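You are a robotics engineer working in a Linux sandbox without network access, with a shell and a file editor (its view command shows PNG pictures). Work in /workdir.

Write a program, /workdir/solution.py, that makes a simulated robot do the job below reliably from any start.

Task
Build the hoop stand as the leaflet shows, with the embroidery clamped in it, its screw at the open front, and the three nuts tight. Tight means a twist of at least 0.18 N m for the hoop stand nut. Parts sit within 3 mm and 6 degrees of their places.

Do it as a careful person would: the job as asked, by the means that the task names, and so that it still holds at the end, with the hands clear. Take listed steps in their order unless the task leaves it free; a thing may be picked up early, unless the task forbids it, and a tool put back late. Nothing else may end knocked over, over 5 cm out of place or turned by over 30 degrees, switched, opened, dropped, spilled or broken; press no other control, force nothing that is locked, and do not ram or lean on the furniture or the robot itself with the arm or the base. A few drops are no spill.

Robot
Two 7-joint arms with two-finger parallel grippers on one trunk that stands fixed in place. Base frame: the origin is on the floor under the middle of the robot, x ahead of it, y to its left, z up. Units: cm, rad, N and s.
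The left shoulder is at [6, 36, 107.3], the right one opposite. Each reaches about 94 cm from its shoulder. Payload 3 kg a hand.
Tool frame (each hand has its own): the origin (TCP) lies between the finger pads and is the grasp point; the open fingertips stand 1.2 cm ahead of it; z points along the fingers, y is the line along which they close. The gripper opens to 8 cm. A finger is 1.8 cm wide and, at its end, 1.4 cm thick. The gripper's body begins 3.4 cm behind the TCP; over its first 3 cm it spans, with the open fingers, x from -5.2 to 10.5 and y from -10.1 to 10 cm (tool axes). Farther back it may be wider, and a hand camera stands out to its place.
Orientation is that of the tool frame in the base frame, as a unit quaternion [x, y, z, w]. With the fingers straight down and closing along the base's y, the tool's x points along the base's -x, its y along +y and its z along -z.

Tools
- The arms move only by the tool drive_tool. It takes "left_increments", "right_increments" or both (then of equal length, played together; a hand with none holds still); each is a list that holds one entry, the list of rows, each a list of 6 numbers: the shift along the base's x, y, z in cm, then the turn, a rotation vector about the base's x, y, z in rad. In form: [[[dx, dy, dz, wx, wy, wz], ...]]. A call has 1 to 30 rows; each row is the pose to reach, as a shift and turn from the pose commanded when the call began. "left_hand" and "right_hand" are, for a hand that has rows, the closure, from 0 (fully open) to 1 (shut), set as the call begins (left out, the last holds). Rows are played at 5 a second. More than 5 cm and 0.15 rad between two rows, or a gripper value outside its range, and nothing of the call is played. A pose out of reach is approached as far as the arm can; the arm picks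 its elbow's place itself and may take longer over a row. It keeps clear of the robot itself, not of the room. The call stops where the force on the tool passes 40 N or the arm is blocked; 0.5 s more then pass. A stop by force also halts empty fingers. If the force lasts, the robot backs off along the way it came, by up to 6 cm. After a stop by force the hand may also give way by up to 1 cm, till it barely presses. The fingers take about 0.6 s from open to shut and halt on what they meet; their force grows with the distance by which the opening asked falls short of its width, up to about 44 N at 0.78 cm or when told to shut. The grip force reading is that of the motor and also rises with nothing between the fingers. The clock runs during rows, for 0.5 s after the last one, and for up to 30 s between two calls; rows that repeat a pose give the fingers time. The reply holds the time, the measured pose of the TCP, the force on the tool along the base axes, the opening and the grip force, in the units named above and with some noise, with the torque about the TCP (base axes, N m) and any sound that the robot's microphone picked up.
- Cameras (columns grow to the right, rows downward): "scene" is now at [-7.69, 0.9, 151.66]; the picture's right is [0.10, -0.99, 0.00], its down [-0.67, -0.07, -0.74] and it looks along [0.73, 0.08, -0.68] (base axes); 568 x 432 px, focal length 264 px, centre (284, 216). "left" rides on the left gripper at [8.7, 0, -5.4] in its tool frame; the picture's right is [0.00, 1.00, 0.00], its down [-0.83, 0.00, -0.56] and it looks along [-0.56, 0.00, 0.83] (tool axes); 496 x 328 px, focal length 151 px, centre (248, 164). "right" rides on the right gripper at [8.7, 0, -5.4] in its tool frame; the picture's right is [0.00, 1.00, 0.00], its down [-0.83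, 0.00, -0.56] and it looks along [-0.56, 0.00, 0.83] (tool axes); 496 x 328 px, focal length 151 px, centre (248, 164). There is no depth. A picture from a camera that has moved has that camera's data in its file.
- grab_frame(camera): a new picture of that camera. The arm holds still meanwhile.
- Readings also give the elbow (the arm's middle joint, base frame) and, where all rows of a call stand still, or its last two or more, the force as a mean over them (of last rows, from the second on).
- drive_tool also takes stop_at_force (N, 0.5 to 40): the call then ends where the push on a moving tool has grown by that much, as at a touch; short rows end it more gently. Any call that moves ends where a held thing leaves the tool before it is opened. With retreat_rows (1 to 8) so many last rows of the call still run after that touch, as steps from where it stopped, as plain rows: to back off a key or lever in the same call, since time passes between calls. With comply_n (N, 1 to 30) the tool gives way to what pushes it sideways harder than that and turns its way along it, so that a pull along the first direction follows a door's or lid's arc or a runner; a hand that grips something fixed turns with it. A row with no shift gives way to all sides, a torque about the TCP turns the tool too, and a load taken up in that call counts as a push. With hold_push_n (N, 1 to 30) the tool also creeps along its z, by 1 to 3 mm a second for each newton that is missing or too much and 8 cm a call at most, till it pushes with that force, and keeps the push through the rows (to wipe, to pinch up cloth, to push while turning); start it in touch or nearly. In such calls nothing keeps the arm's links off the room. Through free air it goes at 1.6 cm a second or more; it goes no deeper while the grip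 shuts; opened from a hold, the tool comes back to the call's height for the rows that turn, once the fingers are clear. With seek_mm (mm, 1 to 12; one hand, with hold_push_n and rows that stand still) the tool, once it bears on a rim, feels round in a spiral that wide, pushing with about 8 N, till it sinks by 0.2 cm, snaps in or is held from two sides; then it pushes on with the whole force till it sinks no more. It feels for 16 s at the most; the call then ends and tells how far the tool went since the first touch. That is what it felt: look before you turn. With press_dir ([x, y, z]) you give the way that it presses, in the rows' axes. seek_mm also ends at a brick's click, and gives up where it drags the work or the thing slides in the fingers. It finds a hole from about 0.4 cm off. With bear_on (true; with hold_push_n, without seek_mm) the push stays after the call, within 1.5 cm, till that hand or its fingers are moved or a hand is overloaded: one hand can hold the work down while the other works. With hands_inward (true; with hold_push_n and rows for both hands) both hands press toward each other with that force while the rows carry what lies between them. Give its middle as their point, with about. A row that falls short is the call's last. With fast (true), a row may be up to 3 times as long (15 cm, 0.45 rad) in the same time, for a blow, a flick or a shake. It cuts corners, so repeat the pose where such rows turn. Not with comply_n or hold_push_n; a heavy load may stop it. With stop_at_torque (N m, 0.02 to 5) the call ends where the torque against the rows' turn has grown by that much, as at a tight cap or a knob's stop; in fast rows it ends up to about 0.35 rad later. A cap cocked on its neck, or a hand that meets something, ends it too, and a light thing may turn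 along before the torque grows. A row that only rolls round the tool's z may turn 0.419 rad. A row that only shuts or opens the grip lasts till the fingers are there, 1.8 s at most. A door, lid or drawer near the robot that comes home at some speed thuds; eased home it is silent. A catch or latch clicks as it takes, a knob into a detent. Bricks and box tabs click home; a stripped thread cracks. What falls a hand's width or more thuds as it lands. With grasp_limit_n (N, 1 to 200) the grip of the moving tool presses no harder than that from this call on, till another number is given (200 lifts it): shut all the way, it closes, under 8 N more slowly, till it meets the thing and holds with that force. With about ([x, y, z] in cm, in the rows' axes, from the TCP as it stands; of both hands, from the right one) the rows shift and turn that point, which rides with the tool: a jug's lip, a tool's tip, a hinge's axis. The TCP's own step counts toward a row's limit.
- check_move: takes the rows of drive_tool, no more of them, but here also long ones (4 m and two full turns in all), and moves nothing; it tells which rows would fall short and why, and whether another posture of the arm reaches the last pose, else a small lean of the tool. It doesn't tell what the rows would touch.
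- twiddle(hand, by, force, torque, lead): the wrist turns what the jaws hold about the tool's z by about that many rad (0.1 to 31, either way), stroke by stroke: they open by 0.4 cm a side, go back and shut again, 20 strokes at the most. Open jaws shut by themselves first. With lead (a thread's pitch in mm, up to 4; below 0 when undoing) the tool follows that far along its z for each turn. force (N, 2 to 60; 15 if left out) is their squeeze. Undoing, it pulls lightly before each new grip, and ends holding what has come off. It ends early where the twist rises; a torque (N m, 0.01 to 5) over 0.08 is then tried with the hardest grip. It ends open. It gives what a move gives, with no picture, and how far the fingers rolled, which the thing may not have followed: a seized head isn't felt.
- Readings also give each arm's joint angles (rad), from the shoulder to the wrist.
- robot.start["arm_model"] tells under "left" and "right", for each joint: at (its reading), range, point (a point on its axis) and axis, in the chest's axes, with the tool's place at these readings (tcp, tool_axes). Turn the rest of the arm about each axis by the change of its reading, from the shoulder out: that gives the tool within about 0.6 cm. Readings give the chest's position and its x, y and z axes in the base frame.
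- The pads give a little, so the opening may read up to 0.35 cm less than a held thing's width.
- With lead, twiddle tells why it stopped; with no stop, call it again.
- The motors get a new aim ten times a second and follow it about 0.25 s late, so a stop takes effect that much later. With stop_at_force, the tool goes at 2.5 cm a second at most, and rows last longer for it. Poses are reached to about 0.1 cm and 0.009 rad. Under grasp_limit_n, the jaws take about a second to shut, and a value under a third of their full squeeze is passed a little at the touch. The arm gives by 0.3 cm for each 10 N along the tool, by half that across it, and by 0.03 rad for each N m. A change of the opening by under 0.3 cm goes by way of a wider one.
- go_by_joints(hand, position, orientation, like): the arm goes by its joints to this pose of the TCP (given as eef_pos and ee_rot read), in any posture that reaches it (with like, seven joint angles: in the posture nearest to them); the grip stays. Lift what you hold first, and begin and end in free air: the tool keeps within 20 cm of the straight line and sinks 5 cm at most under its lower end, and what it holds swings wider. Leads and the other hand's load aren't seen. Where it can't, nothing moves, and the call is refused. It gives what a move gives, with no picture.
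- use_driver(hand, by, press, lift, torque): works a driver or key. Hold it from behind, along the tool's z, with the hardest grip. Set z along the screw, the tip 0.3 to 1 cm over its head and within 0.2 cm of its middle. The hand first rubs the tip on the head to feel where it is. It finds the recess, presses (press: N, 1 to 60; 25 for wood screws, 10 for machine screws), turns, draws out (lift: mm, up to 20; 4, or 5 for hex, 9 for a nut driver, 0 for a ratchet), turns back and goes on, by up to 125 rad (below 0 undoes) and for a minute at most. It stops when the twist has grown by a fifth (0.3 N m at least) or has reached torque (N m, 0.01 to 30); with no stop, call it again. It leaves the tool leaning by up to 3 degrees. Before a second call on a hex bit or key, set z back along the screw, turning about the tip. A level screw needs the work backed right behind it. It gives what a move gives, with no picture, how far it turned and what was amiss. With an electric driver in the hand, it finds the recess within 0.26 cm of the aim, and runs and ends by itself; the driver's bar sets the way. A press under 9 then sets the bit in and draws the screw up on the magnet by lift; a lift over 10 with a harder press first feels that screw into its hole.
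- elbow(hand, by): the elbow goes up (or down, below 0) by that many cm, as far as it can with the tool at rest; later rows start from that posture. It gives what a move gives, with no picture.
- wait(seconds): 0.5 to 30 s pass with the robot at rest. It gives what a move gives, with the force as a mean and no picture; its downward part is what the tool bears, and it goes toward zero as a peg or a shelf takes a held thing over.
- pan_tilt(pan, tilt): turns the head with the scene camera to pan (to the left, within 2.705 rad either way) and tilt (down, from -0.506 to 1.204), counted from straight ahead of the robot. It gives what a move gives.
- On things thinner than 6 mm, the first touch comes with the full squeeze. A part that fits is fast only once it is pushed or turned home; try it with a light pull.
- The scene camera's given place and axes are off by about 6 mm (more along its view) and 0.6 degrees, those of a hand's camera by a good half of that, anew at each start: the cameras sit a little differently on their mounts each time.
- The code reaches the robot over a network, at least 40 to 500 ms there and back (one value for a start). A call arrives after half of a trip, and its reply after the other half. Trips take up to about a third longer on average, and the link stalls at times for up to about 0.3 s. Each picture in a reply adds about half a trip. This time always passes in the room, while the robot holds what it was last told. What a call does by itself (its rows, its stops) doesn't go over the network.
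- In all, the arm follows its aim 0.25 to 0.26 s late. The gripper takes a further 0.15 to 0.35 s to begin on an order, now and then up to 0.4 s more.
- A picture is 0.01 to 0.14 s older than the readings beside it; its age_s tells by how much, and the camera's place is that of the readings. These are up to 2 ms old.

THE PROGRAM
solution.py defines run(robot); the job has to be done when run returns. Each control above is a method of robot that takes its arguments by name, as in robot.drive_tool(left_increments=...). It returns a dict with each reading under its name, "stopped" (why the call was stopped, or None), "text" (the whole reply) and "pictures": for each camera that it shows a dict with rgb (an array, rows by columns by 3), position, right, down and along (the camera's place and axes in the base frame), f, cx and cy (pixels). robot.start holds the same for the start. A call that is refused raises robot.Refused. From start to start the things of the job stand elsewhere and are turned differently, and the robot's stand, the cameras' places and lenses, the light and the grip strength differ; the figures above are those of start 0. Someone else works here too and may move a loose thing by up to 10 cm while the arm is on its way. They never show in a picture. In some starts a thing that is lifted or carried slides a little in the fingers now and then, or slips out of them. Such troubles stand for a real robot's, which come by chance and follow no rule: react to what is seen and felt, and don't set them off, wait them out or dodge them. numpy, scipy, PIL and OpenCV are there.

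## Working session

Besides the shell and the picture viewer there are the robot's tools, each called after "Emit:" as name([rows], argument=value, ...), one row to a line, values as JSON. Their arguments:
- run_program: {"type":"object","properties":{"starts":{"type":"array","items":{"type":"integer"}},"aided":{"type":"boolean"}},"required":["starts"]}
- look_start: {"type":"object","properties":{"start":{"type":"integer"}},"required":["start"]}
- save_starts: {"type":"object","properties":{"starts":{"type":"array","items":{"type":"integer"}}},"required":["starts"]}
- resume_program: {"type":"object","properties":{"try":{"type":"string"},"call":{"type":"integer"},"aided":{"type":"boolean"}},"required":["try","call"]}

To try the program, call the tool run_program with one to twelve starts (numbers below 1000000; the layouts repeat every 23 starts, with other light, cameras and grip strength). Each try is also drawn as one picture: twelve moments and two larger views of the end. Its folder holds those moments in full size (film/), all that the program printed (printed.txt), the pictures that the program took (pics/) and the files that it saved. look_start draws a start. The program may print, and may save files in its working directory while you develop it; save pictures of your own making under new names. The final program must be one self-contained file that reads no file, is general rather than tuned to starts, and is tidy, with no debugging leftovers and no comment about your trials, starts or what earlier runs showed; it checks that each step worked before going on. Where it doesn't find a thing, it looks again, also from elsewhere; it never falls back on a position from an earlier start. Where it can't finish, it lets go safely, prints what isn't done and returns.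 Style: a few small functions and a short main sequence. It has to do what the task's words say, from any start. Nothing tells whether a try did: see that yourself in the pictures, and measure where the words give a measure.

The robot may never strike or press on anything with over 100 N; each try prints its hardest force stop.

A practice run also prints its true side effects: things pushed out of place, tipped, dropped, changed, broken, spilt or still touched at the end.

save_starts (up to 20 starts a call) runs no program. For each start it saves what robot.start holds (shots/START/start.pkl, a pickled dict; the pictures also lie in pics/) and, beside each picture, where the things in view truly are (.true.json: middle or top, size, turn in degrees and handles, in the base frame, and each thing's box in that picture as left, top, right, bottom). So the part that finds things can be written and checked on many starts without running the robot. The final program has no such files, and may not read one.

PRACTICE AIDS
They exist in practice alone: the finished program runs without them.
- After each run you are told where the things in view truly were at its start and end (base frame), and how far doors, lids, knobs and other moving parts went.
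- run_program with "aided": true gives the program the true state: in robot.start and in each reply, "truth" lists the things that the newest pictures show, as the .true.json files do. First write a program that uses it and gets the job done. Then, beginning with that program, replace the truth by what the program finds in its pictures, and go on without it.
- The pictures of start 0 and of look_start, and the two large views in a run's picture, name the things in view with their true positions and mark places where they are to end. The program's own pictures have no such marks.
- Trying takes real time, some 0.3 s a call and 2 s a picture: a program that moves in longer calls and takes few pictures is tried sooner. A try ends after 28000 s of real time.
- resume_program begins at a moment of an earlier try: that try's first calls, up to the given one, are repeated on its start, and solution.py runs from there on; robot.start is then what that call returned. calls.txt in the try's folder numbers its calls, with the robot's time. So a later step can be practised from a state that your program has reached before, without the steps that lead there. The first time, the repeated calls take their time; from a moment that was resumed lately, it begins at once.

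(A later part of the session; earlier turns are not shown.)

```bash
        arm.move(raised(arm.pose, 2.2), ready(arm.pose), step=0.7)
        DBG('held', arm, 'lifted')
        self.check_grip(arm)

    def let_go(self, arm, kind):
        arm.grip(max(opening_for(kind), arm.width + 1))
        arm.move(raised(arm.pose, 2.2), ready(arm.pose), step=1.0)

    def check_hold(self, arm, view):
        """Sees how the part sits in the fingers now."""
        self.check_grip(arm)
        held = Thing(arm.load.kind, arm.pose @ arm.hold)
        _, unmoved = fit(held, [view], self.things, (0.005, 0.02, 0.005, 0.001, 0.001, 0.002), arm.pose, 0.1)
        where, support = fit(held, [view], self.things, (0.1, 0.02, 0.1, 0.003, 0.05, 0.003), arm.pose, 0.6)
        DBG('hold', arm, where, unmoved, support)
        if support > max(unmoved + 0.1, 0.45) or (held.kind.offset and support > 0.45):
            arm.hold = inv(arm.pose) @ where

    def lower(self, arm, goal, entry, drop=0.0):
        """Lowers the load into the goal from over its rim. Tells how far short it stays."""
        target = goal @ inv(arm.hold)
        arm.settle(raised(target, entry + 0.3), arm.hold[:3, 3])
        DBG('over', arm, goal, self)
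        arm.move(raised(arm.pose, target[2, 3] + (drop or -0.3) - arm.pose[2, 3]), step=0.15, stop_at_force=3)
        DBG('down', arm, goal, self)
        return arm.pose[2, 3] - target[2, 3] - drop

    def release(self, arm, goal):
        part, where = arm.load, arm.pose @ arm.hold
        part.pose = pose(*where[:2, 3] - goal[:2, 3]) @ goal
        arm.load = None
        self.things.append(part)
        self.let_go(arm, part.kind)
        return part

    def set_down(self, arm, spot):
        kind, goal = arm.load.kind, plan_put(arm, spot, self.things)
        if goal is None:
            raise Setback(f"the {kind.name} cannot be set down there")
        self.travel(arm, hover(kind, goal @ inv(arm.hold)))
        self.check_hold(arm, arm.look())
        self.lower(arm, goal, 1.5)
        self.release(arm, goal)

    def build_in(self, arm, slot):
        """Sets the load into its place on the base and checks that it sits there."""
        kind, goal = arm.load.kind, plan_put(arm, self.base.pose @ slot, self.things)
        if goal is None:
            raise Setback(f"the place of the {kind.name} is out of reach")
        slot = inv(self.base.pose) @ goal
        self.travel(arm, hover(kind, goal @ inv(arm.hold)))
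        for attempt in range(4):
            view = arm.look()
            self.check_hold(arm, view)
            self.check_base(view, arm)
            goal = self.base.pose @ slot
            short = self.lower(arm, goal, kind.entry, kind.drop)
            if short > 0.6 * kind.entry and attempt:
                height = arm.pose[2, 3]
                arm.drive([arm.pose] * 4, hold_push_n=8, seek_mm=4, press_dir=[0, 0, -1])
                short -= height - arm.pose[2, 3]
                DBG('down', arm, goal, self)
            if short < min(0.6 * kind.entry, 0.5):
                break
            arm.move(raised(arm.pose, kind.entry + 1.5 - short), step=0.5)
        else:
            raise Setback(f"the {kind.name} does not go into its place")
        self.check_grip(arm)
        part = self.release(arm, goal)
        view = arm.look()
        self.check_base(view, arm)
        if not track(part, [view], self.things):
            raise Setback(f"the {kind.name} did not stay in its place")
        DBG('placed', part, self.base.pose @ slot, self)
        part.slot = slot

    def fetch(self, kind, goal):
        """Takes a loose part so that it can go to the goal, by way of a free spot where that is needed."""
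        for _ in range(3):
            loose = [thing for thing in self.things if thing.kind is kind and thing.slot is None]
            loose.sort(key=lambda part: distance(part.pose, goal))
            for part in loose:
                plan = plan_move(self.arms, part, goal, self.things)
                if plan:
                    self.take(part, *plan)
                    return plan[0]
            if not any(self.relay(part, goal) for part in loose):
                break
        raise Setback(f"no {kind.name} is in sight and within reach")

    def relay(self, part, goal):
        others = [thing for thing in self.things if thing is not part]
        for spot in free_spots(part, goal, self.things):
            plan = plan_move(self.arms, Thing(part.kind, spot), goal, others) \
                and plan_move(self.arms, part, spot, self.things)
            if plan:
                self.take(part, *plan)
                self.set_down(plan[0], spot)
                return True
        return False

    def put_aside(self, part, swept):
        for spot in free_spots(part, self.base.pose, self.things, swept):
            plan = plan_move(self.arms, part, spot, self.things)
            if plan:
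                self.take(part, *plan)
                return self.set_down(plan[0], spot)
        raise Setback(f"the {part.kind.name} is in the way of the base")

    def draw_base_near(self):
        """Slides the base between both hands till its far holes are within reach."""
        for _ in range(6):
            small = [thing for thing in self.things if thing.kind in (PURPLE, BLUE, NUT) and thing.slot is None]
            cost, shift, hands, _ = plan_slide(self.arms, self.base, self.things)
            best, _, _, swept = plan_slide(self.arms, self.base, [t for t in self.things if t not in small])
            DBG('slide', cost, best, shift)
            if best < cost - 0.7:
                self.put_aside(min(small, key=lambda part: gap(swept, [part]).min()), swept)
            elif shift is None:
                return
            else:
                self.slide_base(shift, inv(self.base.pose) @ hands)

    def slide_base(self, shift, grips):
        for arm in self.arms:
            self.go(arm, arm.rest, 0)
        for arm, grip in zip(self.arms, grips):
            self.go(arm, raised(self.base.pose @ grip, 7))
        for arm, grip in zip(self.arms, grips):
            self.check_base(arm.look(), arm)
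            if arm.move(raised(self.base.pose @ grip, 3), self.base.pose @ grip, step=0.5, stop_at_force=6):
                arm.move(raised(arm.pose, 4))
                raise Setback("the hand met something beside the base")
        left, right = self.arms
        between = left.pose[:3, 3] - right.pose[:3, 3]
        steps = np.r_[np.zeros(6), np.linspace(0, 1, 24)][:, None] * shift
        reply = self.robot.drive_tool(**left.rows(pose(*steps.T) @ left.pose), **right.rows(pose(*steps.T) @ right.pose),
                                      hands_inward=True, hold_push_n=12, about=(between / 2).tolist())
        self.base.pose = pose(*shift) @ self.base.pose
        for arm in self.arms:
            arm.read(reply)
            away = pose(*between / norm(between) * arm.side * 0.7) @ arm.pose
            arm.move(away, raised(away, 9), step=1.0)
        views = [arm.look() for arm in self.arms]
        if not track(self.base, views, self.things, search=2.0) or not track(self.base, views, self.things):
            raise Setback("the base did not follow the hands")
        self.follow_base()

    def tighten(self, nut):
        """Runs the nut down stroke by stroke and draws it tight, by the twist that the wrist feels."""
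        arm, tilt, first, last = plan_strokes(self.arms, nut, self.things)
        height = NUT.tips + 1.2 * np.cos(tilt) + 0.9 * abs(np.sin(tilt))
        self.travel(arm, ready(tool(*nut.pose[:3, 3] + UP * height, first, tilt)), opening_for(NUT))
        view = arm.look()
        self.check_base(view, arm)
        if not track(nut, [view], self.things):
            nut.slot = None
            raise Setback("the nut is not on its stud")
        centre = nut.pose[:2, 3].copy()

        def at(yaw):
            return tool(*centre, FELT + nut.slot[2, 3] + height, yaw, tilt)

        arm.move(raised(at(first), 2.2), step=1.0)
        arm.settle(at(first))
        twists = [0.0]
        for _ in range(int(9 * 2 * np.pi / (first - last))):
            arm.move(at(first))
            arm.settle(at(first))
            arm.grip(0)
            if abs(arm.width - NUT.width) > 0.4:
                break
            yaw = arm.coordinates(arm.pose)[3]
            stopped = arm.move(raised(at(last), -PITCH * (first - last) / (2 * np.pi)), stop_at_torque=0.12)
            turned = yaw - arm.coordinates(arm.pose)[3]
            nut.slot[2, 3] = max(nut.slot[2, 3] - PITCH * turned / (2 * np.pi), 13.25)
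            DBG('stroke', arm, turned, stopped)
            while (stopped or arm.twist > 0.12) and turned < first - last and min(twists[-2:]) < TIGHT:
                turned += 0.05
                arm.drive([at(first - turned)] * 4)
                twists.append(arm.twist)
                stopped = stopped and (len(twists) % 6 > 0)
                DBG('stroke', arm, turned, stopped)
            if min(twists[-2:]) >= TIGHT or sum(twist > 0.2 for twist in twists) > 8:
                self.tight.append(nut)
                break
            arm.grip(opening_for(NUT))
        self.let_go(arm, NUT)
        if nut not in self.tight:
            raise Setback("the nut did not get tight")

    def next_step(self):
        """Does the next thing that the leaflet asks for. Tells whether there was one."""
        open_steps = [(kind, slot) for kind, slot in STEPS if not self.built(kind, slot)]
        slack = [thing for thing in self.things
                 if thing.kind is NUT and thing.slot is not None and thing not in self.tight]
        if not open_steps and not slack:
            return False
        arm = next((arm for arm in self.arms if arm.load), None)
        if not arm and len(open_steps) == len(STEPS):
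            self.draw_base_near()
        if open_steps:
            kind = open_steps[0][0]
            slot = max((slot for same, slot in open_steps if same is kind), key=self.remoteness)
            DBG('step', kind, slot)
            self.build_in(arm or self.fetch(kind, self.base.pose @ slot), slot)
        else:
            self.tighten(min(slack, key=lambda nut: self.remoteness(nut.slot)))
        return True

    def remoteness(self, slot):
        return min(norm((self.base.pose @ slot)[:2, 3] - arm.shoulder[:2]) for arm in self.arms)


def run(robot):
    job = Job(robot)
    for _ in range(6):
        try:
            job.survey()
            while job.next_step():
                pass
            break
        except Setback as setback:
            print("Trying again:", setback)
    for arm in job.arms:
        job.go(arm, arm.rest)
    DBG('end', job)
EOF
cat >> src/e_plan.py <<'EOF'


def plan_strokes(arms, nut, things):
    """The arm, its tilt, and the yaws at which its strokes on a nut begin and end."""
    others, options = [thing for thing in things if thing is not nut], []
    where = raised(pose(*nut.pose[:3, 3]), 13.25 - nut.slot[2, 3])
    for arm in arms:
        ratings = ease_at_part(arm, where @ grasps(NUT)[0], NUT, where, others)
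        for (tilt, rating), start, count in itertools.product(zip(TILTS, ratings), range(len(TURNS)), range(3, 12)):
            least = np.roll(rating, -start)[:count].min()
            if least > 0:
                worth = np.log(count - 1) + np.log(least + 0.2) - 1.5 * abs(tilt) + 0.05 * np.cos(TURNS[start] + count / 8)
                options.append((worth, arm, tilt, TURNS[start] + (count - 1) * TURNS[1], TURNS[start]))
    if not options:
        raise Setback("a nut is out of reach")
    DBG('strokes', max(options, key=lambda option: option[0]))
    return max(options, key=lambda option: option[0])[1:]
EOF
cat > dev_log.py <<'EOF'


np.set_printoptions(suppress=True, precision=2, linewidth=200)
NAMES={'base':'stand base','pin':'pin','purple reel':'purple','blue reel':'blue','leg':'leg','seat ring':'ring','hoop':'beaded','disc':'disc','nut':'stand nut'}
def true_pose(kind,t):
    y=np.radians(t['yaw']+90); c=np.array(t['centre'],float)
    c[:2]+=np.array([np.cos(y),np.sin(y)])*{'seat ring':-.95,'hoop':.6}.get(kind.name,0)
    return pose(*c,y)
def err(kind,P,T):
    best=None
    for t in T:
        if NAMES[kind.name] not in t['name']: continue
        Q=true_pose(kind,t); d=moved(P,np.array([[0,0,kind.height/2]]))[0]-Q[:3,3]
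        e=np.r_[d,np.degrees(wrapped(heading(P[:2,0])-heading(Q[:2,0]),2*np.pi/kind.folds)) if kind.folds else 0,np.degrees(np.arccos(min(1,P[2,2])))-t['tilt']]
        if best is None or norm(d)<norm(best[:3]): best=e
    return best if best is not None else np.full(5,99.)
REC=[]
def DBGFIT(l): pass
def _f(v): return '['+' '.join('%.2f'%x for x in v)+']'
def _e(kind,P):
    e=err(kind,P,REC[0].truth); return '' if e[0]==99 else 'err(%.2f %.2f %.2f y%.0f t%.0f)'%tuple(e)
def _rel(kind,slot):
    T=REC[0].truth; b=[t for t in T if 'stand base' in t['name']]
    if not b: return ''
    e=err(kind,true_pose(BASE,b[0])@pose(z=-1)@slot,T); return 'TRUE-rel(%.2f %.2f %.2f y%.0f t%.0f)'%tuple(-e)
def DBG(what,*a):
    R=REC[0]; h='%4d %5.0fs p%d %s'%(R.n,R.last['t'],R.k-1,what)
    if what in('track','guess'): print(h,a[0].kind.name,_f(a[1][:3,3]),'moved %.2f'%distance(a[0].pose,a[1]),'sup %.2f'%a[2],'lying'*int(lies(a[1])),_e(a[0].kind,a[1]))
    elif what=='things': print(h,len(a[0].things),'; '.join('%s %s'%(t.kind.name[:4],np.round(t.pose[:3,3],1)) for t in a[0].things if t.slot is None))
    elif what=='plan': print(h,a[0].name,_f(a[0].coordinates(a[1])),_f(a[0].coordinates(a[2])),'%.2f'%a[3])
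    elif what=='held': print(h,a[1],a[0].load.kind.name,'w',a[0].width,_e(a[0].load.kind,a[0].pose@a[0].hold),'elbow',a[0].elbow.round())
    elif what=='hold':
        d=inv(a[0].pose)@a[1]@inv(a[0].hold); k=a[0].load.kind
        print(h,k.name,'sup %.2f -> %.2f'%a[2:4],'shift',_f(d[:3,3]),'rot',_f(np.degrees(Rotation.from_matrix(d[:3,:3]).as_rotvec())),'old',_e(k,a[0].pose@a[0].hold),'new',_e(k,a[1]))
        R.note(dict(what='hold',k=R.k-1,kind=k.name,hold=a[0].hold,mount=a[0].mount))
    elif what in('over','down'): print(h,a[0].load.kind.name,_f((a[0].pose@a[0].hold-a[1])[:3,3]),'f',a[0].force,'w',a[0].width,_rel(a[0].load.kind,inv(a[2].base.pose)@a[1]))
    elif what=='placed': print(h,a[0].kind.name,'seen',_f((a[0].pose-a[1])[:3,3]),_rel(a[0].kind,inv(a[2].base.pose)@a[1]))
    elif what=='step': print(h,a[0].name,_f(a[1][:3,3]),'-----------'); R.tag=a[0].name
    elif what=='stroke':
        T=R.truth; n=min([t for t in T if 'stand nut' in t['name']],key=lambda t:norm(t['centre']-a[0].pose[:3,3]),default=None)
        print(h,'%.2f'%a[1],_f(a[0].pose[:3,3]),'twist',a[0].twist,'f',a[0].force,'w',a[0].width,n and (n['centre'],n['yaw']),_rel(HOOP,pose(*RING_CENTRE,10.97)),str(a[2])[:40] if a[2] else '')
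    elif what=='strokes': print(h,a[0][1].name,np.round(a[0][2:],2))
    elif what=='end':
        R.grab_frame(camera='scene') if R.truth else 0
        for kind,slot in STEPS: print(h,kind.name,_rel(kind,slot))
        print(h,[l for l in R.last['text'].split('\n') if 'so far' in l])
    else: print(h,*a)
_run=run
def run(robot):
    import sys,traceback
    REC.append(Recorder(robot)); out=sys.stdout; sys.stdout=open('log.txt','w',buffering=1)
    try: _run(REC[0])
    except Exception: traceback.print_exc(file=sys.stdout); raise
    finally:
        sys.stdout.close(); sys.stdout=out
        print(''.join(l for l in open('log.txt') if not l[:4].strip().isdigit())[-700:])
EOF
python3 - <<'EOF'
s=open('/workdir/dev_rec.py').read()
s=s.replace("s.k = 0\n","s.k = 0; s.g = open('notes.pkl', 'wb'); s.seen = set()\n    def note(s, d): _pickle.dump(d, s.g); s.g.flush()\n")
s=s.replace("            if name == 'grab_frame':","""            for l in r['text'].split('\\n'):
                if ('sound' in l or 'heard' in l or 'hardest' in l or 'stops so far' in l) and (l not in s.seen or 'so far' not in l): s.seen.add(l); print('%4d NOTE' % s.n, l[:160])
            if r.get('stopped') and name == 'drive_tool': print('%4d STOP' % s.n, str(r['stopped'])[:130])
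            if name == 'grab_frame':""")
open('/workdir/dev_rec.py','w').write(s)
EOF
cat > build.sh <<'EOF'
#!/bin/bash
# ./build.sh dev  -> logging build;  ./build.sh -> final build
cd /workdir
if [ "$1" = dev ]; then cat src/*.py dev_rec.py dev_log.py > solution.py; else cat src/*.py | grep -vE '^\s*DBG(FIT)?\(' > solution.py; fi
python3 -c "import runpy; runpy.run_path('solution.py')" && wc -l solution.py
EOF
chmod +x build.sh; ./build.sh dev
cat > t7.py <<'EOF'
# offline planning check on the true layouts
import dv,json
from dv import *
from multiprocessing import Pool
class FR:
    def wait(s,seconds):
        r={'stopped':None}
        for n,y in (('left',36),('right',-36)): r.update({n+'_eef_pos':[54,y,104],n+'_ee_rot':[0,1,0,0],n+'_width':8,n+'_ft_force':[0,0,0],n+'_wrist_torque':[0,0,0],n+'_elbow':[0,0,0]})
        return r
def layout(s):
    T={}
    for c in ['scene','left','right']:
        for t in json.load(open(f'shots/{s}/pics/000_{c}.true.json'))['things']: T[(t['name'],tuple(t['centre']))]=t
    T=list(T.values()); things=[Thing(BOARD,trueboard([dict(truth=T)]))]
    for kind in KINDS:
        for t in T:
            if NAMES[kind.name] in t['name']:
                y=np.radians(t['yaw']+90); c=np.array(t['centre'],float); c[:2]+=np.array([np.cos(y),np.sin(y)])*{'seat ring':-.95,'hoop':.6}.get(kind.name,0)
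                th=Thing(kind,pose(*c,y,np.pi/2*(t['tilt']>45))@pose(z=-kind.height/2)); th.pose=rested(th); things.append(th)
    return things
class J(Job):
    def take(s,part,arm,where,grasp):
        t=grasp_at(part.kind,where,grasp); arm.load=part; arm.hold=inv(t)@where; s.things.remove(part); c=arm.coordinates(t); s.out.append('%s:%s%.0f/%.0f'%(part.kind.name[:3],arm.name[0].upper(),-c[4]/.15,np.degrees(c[3])))
    def set_down(s,arm,spot): arm.load.pose=plan_put(arm,spot,s.things); s.things.append(arm.load); arm.load=None; s.out.append('>(%.0f,%.0f)'%tuple(spot[:2,3]))
    def build_in(s,arm,slot):
        g=plan_put(arm,s.base.pose@slot,s.things); t=g@inv(arm.hold); e=ease_at_part(arm,t[None],arm.load.kind,g,s.things)[0]
        s.out[-1]+='>%.0f'%np.degrees(arm.coordinates(t)[3])+('!%.2f'%e if e<.4 else ''); arm.load.pose=g; arm.load.slot=inv(s.base.pose)@g; s.things.append(arm.load); arm.load=None
    def slide_base(s,shift,grips):
        s.out.append('slide%s %s'%(shift[:2],[tuple(a.coordinates(s.base.pose@g)[3:5].round(1).tolist()) for a,g in zip(s.arms,grips)])); s.base.pose=pose(*shift)@s.base.pose; s.follow_base()
    def tighten(s,nut): a,t,f,l=plan_strokes(s.arms,nut,s.things); s.tight.append(nut); s.out.append('T%s%.0f/%.1f'%(a.name[0].upper(),t/.15,f-l))
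def one(n):
    dv.DBG=lambda *a:0
    j=J(FR()); j.out=[]; j.things=layout(n); j.base=[t for t in j.things if t.kind is BASE][0]; t=time.time()
    try:
        while j.next_step(): pass
    except Setback as e: j.out.append('FAIL '+str(e))
    return '%d (%d things, %.0fs) '%(n,len(j.things),time.time()-t)+' '.join(j.out)
if __name__=='__main__':
    for r in Pool(2).imap(one,eval('np.r_[%s]'%sys.argv[1]).tolist()): print(r,flush=True)
EOF
sed -i 's/^KINDS=\[BASE,RING.*$//' dv.py; export OMP_NUM_THREADS=1; time python3 t7.py 5,4,12,14
```

```text
1283 solution.py
5 (17 things, 10s) slide[-6.5  2. ] [(-0.0, 0.0), (1.6, 0.2)] pin:R3/0>15 pin:L2/-45>-15 pur:L2/-31>-15 blu:R3/-42>15 leg:L3/45>-45 leg:L2/-0>0 leg:L-2/0>0 sea:L-0/0>0 hoo:R-0/60>60 dis:L3/0>0 dis:L1/-45>-120 FAIL no disc is in sight and within reach
4 (17 things, 13s) pur:R-0/32 >(71,-17) slide[-6.5  2. ] [(-0.0, 0.0), (1.6, 0.2)] pin:R3/0>15 pin:L2/-45>-15 pur:L3/-45>0 blu:R3/-0>15 leg:L3/45>-45 leg:L2/-0>0 leg:L-2/0>0 sea:L-0/-7>-15 hoo:R-0/17>195 dis:L3/0>0 dis:L1/-45>-120 FAIL no disc is in sight and within reach
12 (17 things, 5s) pin:L-0/-30>-25 pin:L-0/-45>-10 pur:R1/24>35 blu:R3/99 >(62,-16) blu:L1/-55>-10 leg:L3/60>-40 leg:L2/0>-10 leg:L2/-0>-10 sea:L-0/10>-55 hoo:R-0/52 >(78,-7) hoo:L1/-85>-25 dis:L2/-30>-10 dis:L2/-30>-40 dis:L-1/-45>-10 nut:L3/-0>-25 nut:L2/-15>-10 nut:L-0/-60>-10 TL0/2.6 TL3/1.8 TL3/1.3
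14 (17 things, 14s) pur:R-0/7 >(76,-27) slide[-6.5  2. ] [(0.0, -0.3), (1.6, 0.2)] pin:R-0/15 >(66,-8) pin:L-7/-135>-165!0.03 pin:R4/-30>15 FAIL no purple reel is in sight and within reach/workdir/src/e_plan.py:116: UserWarning: Gimbal lock detected. Setting third angle to zero since it is not possible to uniquely determine all angles.
  total = np.where(takes > 0, np.sqrt(np.abs(takes)) - awkwardness(arm, tools), -9) + puts.max(0)

real	0m27.222s
user	0m41.357s
sys	0m0.423s
```

```bash
cd /workdir && ls && wc -l src/* && cat src/a_model.py src/b_arm.py
```

```text
build.sh
cal0.py
dev_log.py
dev_rec.py
dv.py
ex11.py
lib0.py
meas.py
mos.py
old
pics
rec.py
runs
shots
show.py
solution.py
src
start0
t1.py
t2.py
t3.py
t4.py
t5.py
t6.py
t7.py
tab.py
  207 src/a_model.py
  101 src/b_arm.py
  128 src/c_view.py
  202 src/d_find.py
  206 src/e_plan.py
  360 src/f_job.py
 1204 total
"""Builds the hoop stand in the leaflet's order: pins, reels, legs, seat ring, hoop, discs, nuts.

Lengths are in cm and angles in rad. A pose is a 4 x 4 matrix in the robot's base frame.
"""
import functools
import itertools
from dataclasses import dataclass

import cv2
import numpy as np
from numpy.linalg import inv, norm
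from scipy.optimize import least_squares
from scipy.spatial import KDTree
from scipy.spatial.transform import Rotation

TABLE, FELT = 74.0, 75.0
UP = np.array([0.0, 0.0, 1.0])


class Setback(Exception):
    """A step went wrong in a way that a new look and another try may mend."""


# ---------------------------------------------------------------- geometry

def pose(x=0.0, y=0.0, z=0.0, yaw=0.0, pitch=0.0, roll=0.0):
    """One pose, or an array of poses where the arguments are arrays."""
    values = np.stack(np.broadcast_arrays(x, y, z, yaw, pitch, roll), -1).astype(float)
    flat = values.reshape(-1, 6)
    poses = np.tile(np.eye(4), (len(flat), 1, 1))
    poses[:, :3, :3] = Rotation.from_euler("ZYX", flat[:, 3:]).as_matrix()
    poses[:, :3, 3] = flat[:, :3]
    return poses.reshape(values.shape[:-1] + (4, 4))


def moved(poses, points):
    return points @ np.swapaxes(poses[..., :3, :3], -1, -2) + poses[..., None, :3, 3]


def raised(poses, height):
    return pose(z=height) @ poses


def distance(a, b):
    return norm(a[..., :3, 3] - b[..., :3, 3], axis=-1)


def heading(vectors):
    return np.arctan2(vectors[..., 1], vectors[..., 0])


def wrapped(angle, period=2 * np.pi):
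    return (angle + period / 2) % period - period / 2


@dataclass(frozen=True)
class Prism:
    """An upright prism: a rectangle (half sizes) grown by a radius, perhaps with a round bore."""
    radius: float
    bottom: float
    top: float
    at: tuple = (0.0, 0.0)
    half: tuple = (0.0, 0.0)
    bore: float = 0.0

    def gap(self, points):
        """About the distance of the points from the prism; negative inside it."""
        x, y = (np.abs(points[..., k] - self.at[k]) - self.half[k] for k in (0, 1))
        out = np.hypot(np.maximum(x, 0), np.maximum(y, 0)) + np.minimum(np.maximum(x, y), 0)
        side = np.maximum(out - self.radius, self.bore - out) if self.bore else out - self.radius
        return np.maximum(side, np.maximum(self.bottom - points[..., 2], points[..., 2] - self.top))

    def rim(self, spacing, inner=False):
        """Points round the prism at height 0, with the normals of its wall there."""
        radius = self.bore if inner else self.radius
        points, normals = [], []
        for k, signs in enumerate([(1, 1), (-1, 1), (-1, -1), (1, -1)]):
            corner = np.multiply(self.half, signs)
            count = int(radius * np.pi / 2 / spacing) + (1 if any(self.half) else 3)
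            angles = list((k + (np.arange(count) + 0.5) / count) * np.pi / 2)
            centres = [corner] * count
            count = int(np.ceil(2 * self.half[k % 2] / spacing))
            angles += [(k + 1) * np.pi / 2] * count
            centres += [corner * (1 - (2 * n + 1) / count * np.eye(2)[k % 2]) for n in range(count)]
            normals += [(np.cos(a), np.sin(a), 0) for a in angles]
            points += [(*(centre + self.at), 0) for centre in centres]
        normals = np.array(normals)
        return points + radius * normals, -normals if inner else normals


def round_about(radius, centre=(0.0, 0.0), first=0.0):
    angles = first + np.radians([0, 120, 240])
    return [(centre[0] + radius * np.cos(a), centre[1] + radius * np.sin(a)) for a in angles]


# ---------------------------------------------------------------- the kit

@dataclass(frozen=True)
class Kind:
    """A kind of part. Its frame lies in the middle of its foot, with z along its axis."""
    name: str
    count: int
    body: tuple
    holes: tuple = ()
    colours: tuple = ()     # the first is the one that it is sought by
    level: float = 0.0      # the height of the section that it is sought by
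    signs: tuple = ()       # colours, weights and prisms that it is sought by instead
    folds: int = 0          # its symmetry about z; 0 if it is round
    width: float = 0.0      # where it is gripped
    offset: float = 0.0     # of the grip from the axis
    tips: float = 0.0       # height of the fingertips over its foot
    entry: float = 0.0      # how far it slides down into its place
    drop: float = 0.0       # the last piece of that way, which it falls by itself
    rolls: bool = False     # it may lie on its side
    homes: tuple = ()       # where the board's racks hold it

    @property
    def height(self):
        return max(prism.top for prism in self.body)

    @property
    def radius(self):
        return max(norm(prism.at) + norm(prism.half) + prism.radius for prism in self.body)


RING_CENTRE = (-2.07, 0.0)
MORTISES = round_about(8.8, RING_CENTRE)
PIN_HOLES = [(6.7, 9.0), (6.7, -9.0)]
REEL = dict(body=(Prism(1.38, 0, 0.2), Prism(1.31, 0.2, 3.6), Prism(1.38, 3.6, 3.8)),
            holes=(Prism(0.37, 0, 3.8),), level=1.5, width=2.6, tips=1.2, entry=4.7, rolls=True)

PLATE = (Prism(1.31, 0.25, 2, half=(7.6, 9.7)),)
SOCKETS = (*(Prism(0.04, 0.5, 2, at, (0.68, 0.68)) for at in MORTISES),
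           *(Prism(0.32, 0.5, 2, at) for at in PIN_HOLES))
SEAT, BOSSES = (Prism(7.98, 0, 1, bore=6.3),), tuple(Prism(1, 0, 2.35, at) for at in round_about(8.8))
RIM, SCREW = (Prism(7.6, 0, 1.4, bore=6.85),), (Prism(0.25, 0.5, 1.0, (-8.4, -0.6), (0, 1.35)),)

BASE = Kind("base", 1, PLATE, SOCKETS, ("pale wood", "walnut"), level=1.95, folds=1,
            signs=(("pale wood", 1, PLATE), ("pale wood", -0.5, SOCKETS)))
PIN = Kind("pin", 2, (Prism(0.29, 0.1, 6.05), Prism(0.1, 0, 6.2)), (), ("brass",),
           level=4.0, width=0.6, tips=3.7, entry=1.5, rolls=True, homes=((-10.5, -19.2), (-10.5, -23.2)))
PURPLE = Kind("purple reel", 1, colours=("purple", "white"), **REEL)
BLUE = Kind("blue reel", 1, colours=("blue", "white"), **REEL)
LEG = Kind("leg", 3, (Prism(0.05, 0, 1.3, half=(0.63, 0.63)), Prism(0.1, 1.3, 9.3, half=(0.9, 0.9)),
                      Prism(0.25, 9.3, 13.25)), (), ("walnut", "steel"),
           level=6.0, folds=4, width=0.5, tips=9.7, entry=1.3, rolls=True,
           homes=((-10.5, 23.5), (-10.5, 28.5), (-10.5, 33.5)))
RING = Kind("seat ring", 1, SEAT + BOSSES, tuple(Prism(0.37, 0, 2.35, boss.at) for boss in BOSSES), ("wood",),
            level=0.95, signs=(("pale wood", 0.5, SEAT), ("wood", 0.5, SEAT), ("wood", 0.5, BOSSES)),
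            folds=3, width=1.7, offset=7.15, tips=0.15, entry=3.95)
HOOP = Kind("hoop", 1, RIM + SCREW, (), ("wood", "steel"),
            level=0.6, signs=(("white", 1, (Prism(6.85, 0, 1),)), ("steel", 0.5, SCREW)),
            folds=1, width=0.75, offset=7.22, tips=0.4, entry=1.4)
DISC = Kind("disc", 3, (Prism(1.77, 0.06, 0.88),), (Prism(0.35, 0, 0.88),), ("walnut",),
            level=0.85, width=3.6, tips=-0.15, entry=1.6, drop=0.4)
NUT = Kind("nut", 3, (Prism(0.7, 0, 0.4), Prism(1.27, 0.4, 1.36)), (Prism(0.28, 0, 1.36),), ("brass",),
           level=1.0, width=2.6, tips=0.3, entry=0.15)

# The felt board with all that stands fixed on and round it.
BOARD = Kind("board", 1, (
    Prism(0, -9, -1, half=(60, 90)),                                            # table
    Prism(0, -1, 0, half=(16.5, 39.0)),                                         # felt and rim
    Prism(0, 0, 1.4, (-10.5, 28.5), (1.8, 7.0)),                                # rack of the legs
    Prism(0, 0, 1.4, (-10.5, -21.2), (1.2, 3.0)),                               # rack of the pins
    *(Prism(1.0, 0, 1.2, (-10.5, y)) for y in (3.6, 10.2, 16.8)),               # pegs of the discs
    *(Prism(1.3, 0, 0.8, at) for at in round_about(7.05, (4.4, 25.5), np.pi)),  # rests of the ring
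    *(Prism(0, -1, top, (27.2 + back, 7.9), (10, 22.5))
      for back, top in ((0, 5), (2, 10), (4, 15), (6, 20), (8, 26))),           # leaflet
    Prism(0, -9, 90, (0, 70), (90, 10))))                                       # wall

# Sections of a finger: place along the tool's z, half width, inner and outer face from the opening.
FINGER = [(1.2, 0.9, 0.0, 1.4), (-0.8, 0.9, 0.0, 1.5), (-3.4, 1.1, 1.0, 3.0)]


@dataclass(eq=False)
class Thing:
    kind: Kind
    pose: np.ndarray
    slot: np.ndarray = None     # its pose on the base, once it is built in


def gap(points, things, far=3.0):
    """The distance of each point from the nearest of the things, if that is less than far."""
    flat = points.reshape(-1, 3).astype(np.float32)
    least = np.full(len(flat), far, np.float32)
    for thing in things:
        local = moved(inv(thing.pose).astype(np.float32), flat)
        for prism in thing.kind.body:
            near = np.flatnonzero((local[:, 2] < prism.top + far)
                                  & (np.abs(local[:, 1] - prism.at[1]) < prism.half[1] + prism.radius + far))
            least[near] = np.minimum(least[near], prism.gap(local[near]))
    return least.reshape(points.shape[:-1])


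@functools.cache
def hull(kind):
    """Points all over the surface of a kind of part."""
    return np.concatenate([prism.rim(1.2)[0] + UP * z for prism in kind.body
                           for z in np.linspace(prism.bottom, prism.top, int((prism.top - prism.bottom) / 1.2) + 2)])


def lies(where):
    return abs(where[2, 2]) < 0.6


def middle(thing):
    return moved(thing.pose, UP[None] * thing.kind.height / 2)[0]


# ---------------------------------------------------------------- arms

DOWN = np.diag([-1.0, 1.0, -1.0, 1.0])


def tool(x, y, z, yaw=0.0, tilt=0.0):
    """A pose of the tool with the fingers down, leaning away from the camera by tilt."""
    return pose(x, y, z, yaw, -np.asarray(tilt)) @ DOWN


class Arm:
    def __init__(self, robot, name):
        self.robot, self.name = robot, name
        self.side = 1 if name == "left" else -1
        self.shoulder = np.array([6.0, 36.0 * self.side, 107.3])
        self.rest = tool(54, 36 * self.side, 104)
        self.mount, self.views = np.eye(4), []
        self.load = self.hold = None    # what the fingers hold, and its pose in the tool's frame
        self.read(robot.wait(seconds=0.5))

    def read(self, reply):
        self.pose = pose(*reply[self.name + "_eef_pos"])
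        self.pose[:3, :3] = Rotation.from_quat(reply[self.name + "_ee_rot"]).as_matrix()
        self.width = reply[self.name + "_width"]
        self.force = np.array(reply[self.name + "_ft_force"])
        self.twist = reply[self.name + "_wrist_torque"][2]
        self.elbow = np.array(reply[self.name + "_elbow"])
        return reply["stopped"]

    def coordinates(self, poses):
        """Position, yaw, pitch and roll, with the yaw counted as the wrist can turn to it."""
        turns = (poses @ DOWN)[..., :3, :3]
        angles = Rotation.from_matrix(turns.reshape(-1, 3, 3)).as_euler("ZYX").reshape(turns.shape[:-1])
        middle = heading(poses[..., :3, 3] - self.shoulder) - self.side * np.pi / 4
        angles[..., 0] = middle + wrapped(angles[..., 0] - middle)
        return np.concatenate([poses[..., :3, 3], angles], -1)

    def between(self, corners, step, turn=0.14):
        """The poses along a path, at most a step and a turn apart, without its first corner."""
        poses = []
        for a, b in itertools.pairwise(self.coordinates(np.array(corners))):
            count = int(max(norm((b - a)[:3]) / step, norm((b - a)[3:]) / turn)) + 1
            poses.extend(pose(*np.linspace(a, b, count + 1)[1:].T) @ DOWN)
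        return poses

    def rows(self, poses):
        poses = np.array(poses)
        turns = Rotation.from_matrix(poses[:, :3, :3] @ self.pose[:3, :3].T).as_rotvec()
        return {self.name + "_increments": [np.c_[poses[:, :3, 3] - self.pose[:3, 3], turns].tolist()]}

    def drive(self, poses, opening=None, **options):
        if opening is not None:
            options[self.name + "_hand"] = float(np.clip(1 - opening / 8, 0, 1))
        return self.read(self.robot.drive_tool(**self.rows(poses), **options))

    def move(self, *corners, step=3.0, **options):
        """Goes along the corners and comes to rest. Tells why it was stopped, if it was."""
        poses = self.between([self.pose] + [c for c in corners for _ in range(2)], step)
        for part in np.array_split(np.array(poses), len(poses) // 22 + 1):
            stopped = self.drive([*part, part[-1]], **options)
            if stopped:
                self.drive([self.pose] * 2)
                return stopped
        return None

    def settle(self, goal, point=(0.0, 0.0, 0.0)):
        """Goes to a pose and corrects it till this point of the tool's frame is right in place."""
        self.move(goal, step=0.5, stop_at_force=6)
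        for _ in range(4):
            if norm(moved(goal - self.pose, np.array([point]))) < 0.04:
                break
            self.drive([goal] * 2)

    def grip(self, opening):
        self.drive([self.pose] * 5, opening)

    def look(self):
        picture = self.robot.grab_frame(camera=self.name)["pictures"][self.name]
        self.views.append(View(picture, self.pose, self.width, self.mount))
        return self.views[-1]

    def posture(self, poses):
        """For poses of the tool: how much reach is to spare (cm), and points in the wrist and forearm."""
        along = poses[..., :3, 2]
        flange = poses[..., :3, 3] - 20.7 * along
        out = flange - self.shoulder
        out = out - along * (out * along).sum(-1, keepdims=True)
        out /= norm(out, axis=-1, keepdims=True)
        wrist = flange - 8.8 * out
        span = wrist - self.shoulder
        length, bearing = norm(span, axis=-1), heading(span)
        dip = np.arccos(np.minimum((length ** 2 + 477) / (78.6 * length), 1)) - np.arcsin(span[..., 2] / length) + 0.21
        ahead = np.stack([np.cos(bearing), np.sin(bearing), 0 * bearing], -1)
        bend = np.pi / 2 - dip - np.arctan2((along * ahead).sum(-1), -along[..., 2])
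        turn = np.abs(wrapped(self.coordinates(poses)[..., 3] - bearing + self.side * np.pi / 4))
        spare = np.min([71.3 - length, length - 33, 10 * (bend + 0.35 - 0.1 * self.side), 10 * (2.75 - turn)], 0)
        forearm = ahead * np.cos(dip)[..., None] - UP * np.sin(dip)[..., None]
        across = np.cross(along, out)
        return spare, np.stack([flange, wrist, wrist + 7 * across, wrist - 7 * across, wrist - 9 * forearm], -2)
```

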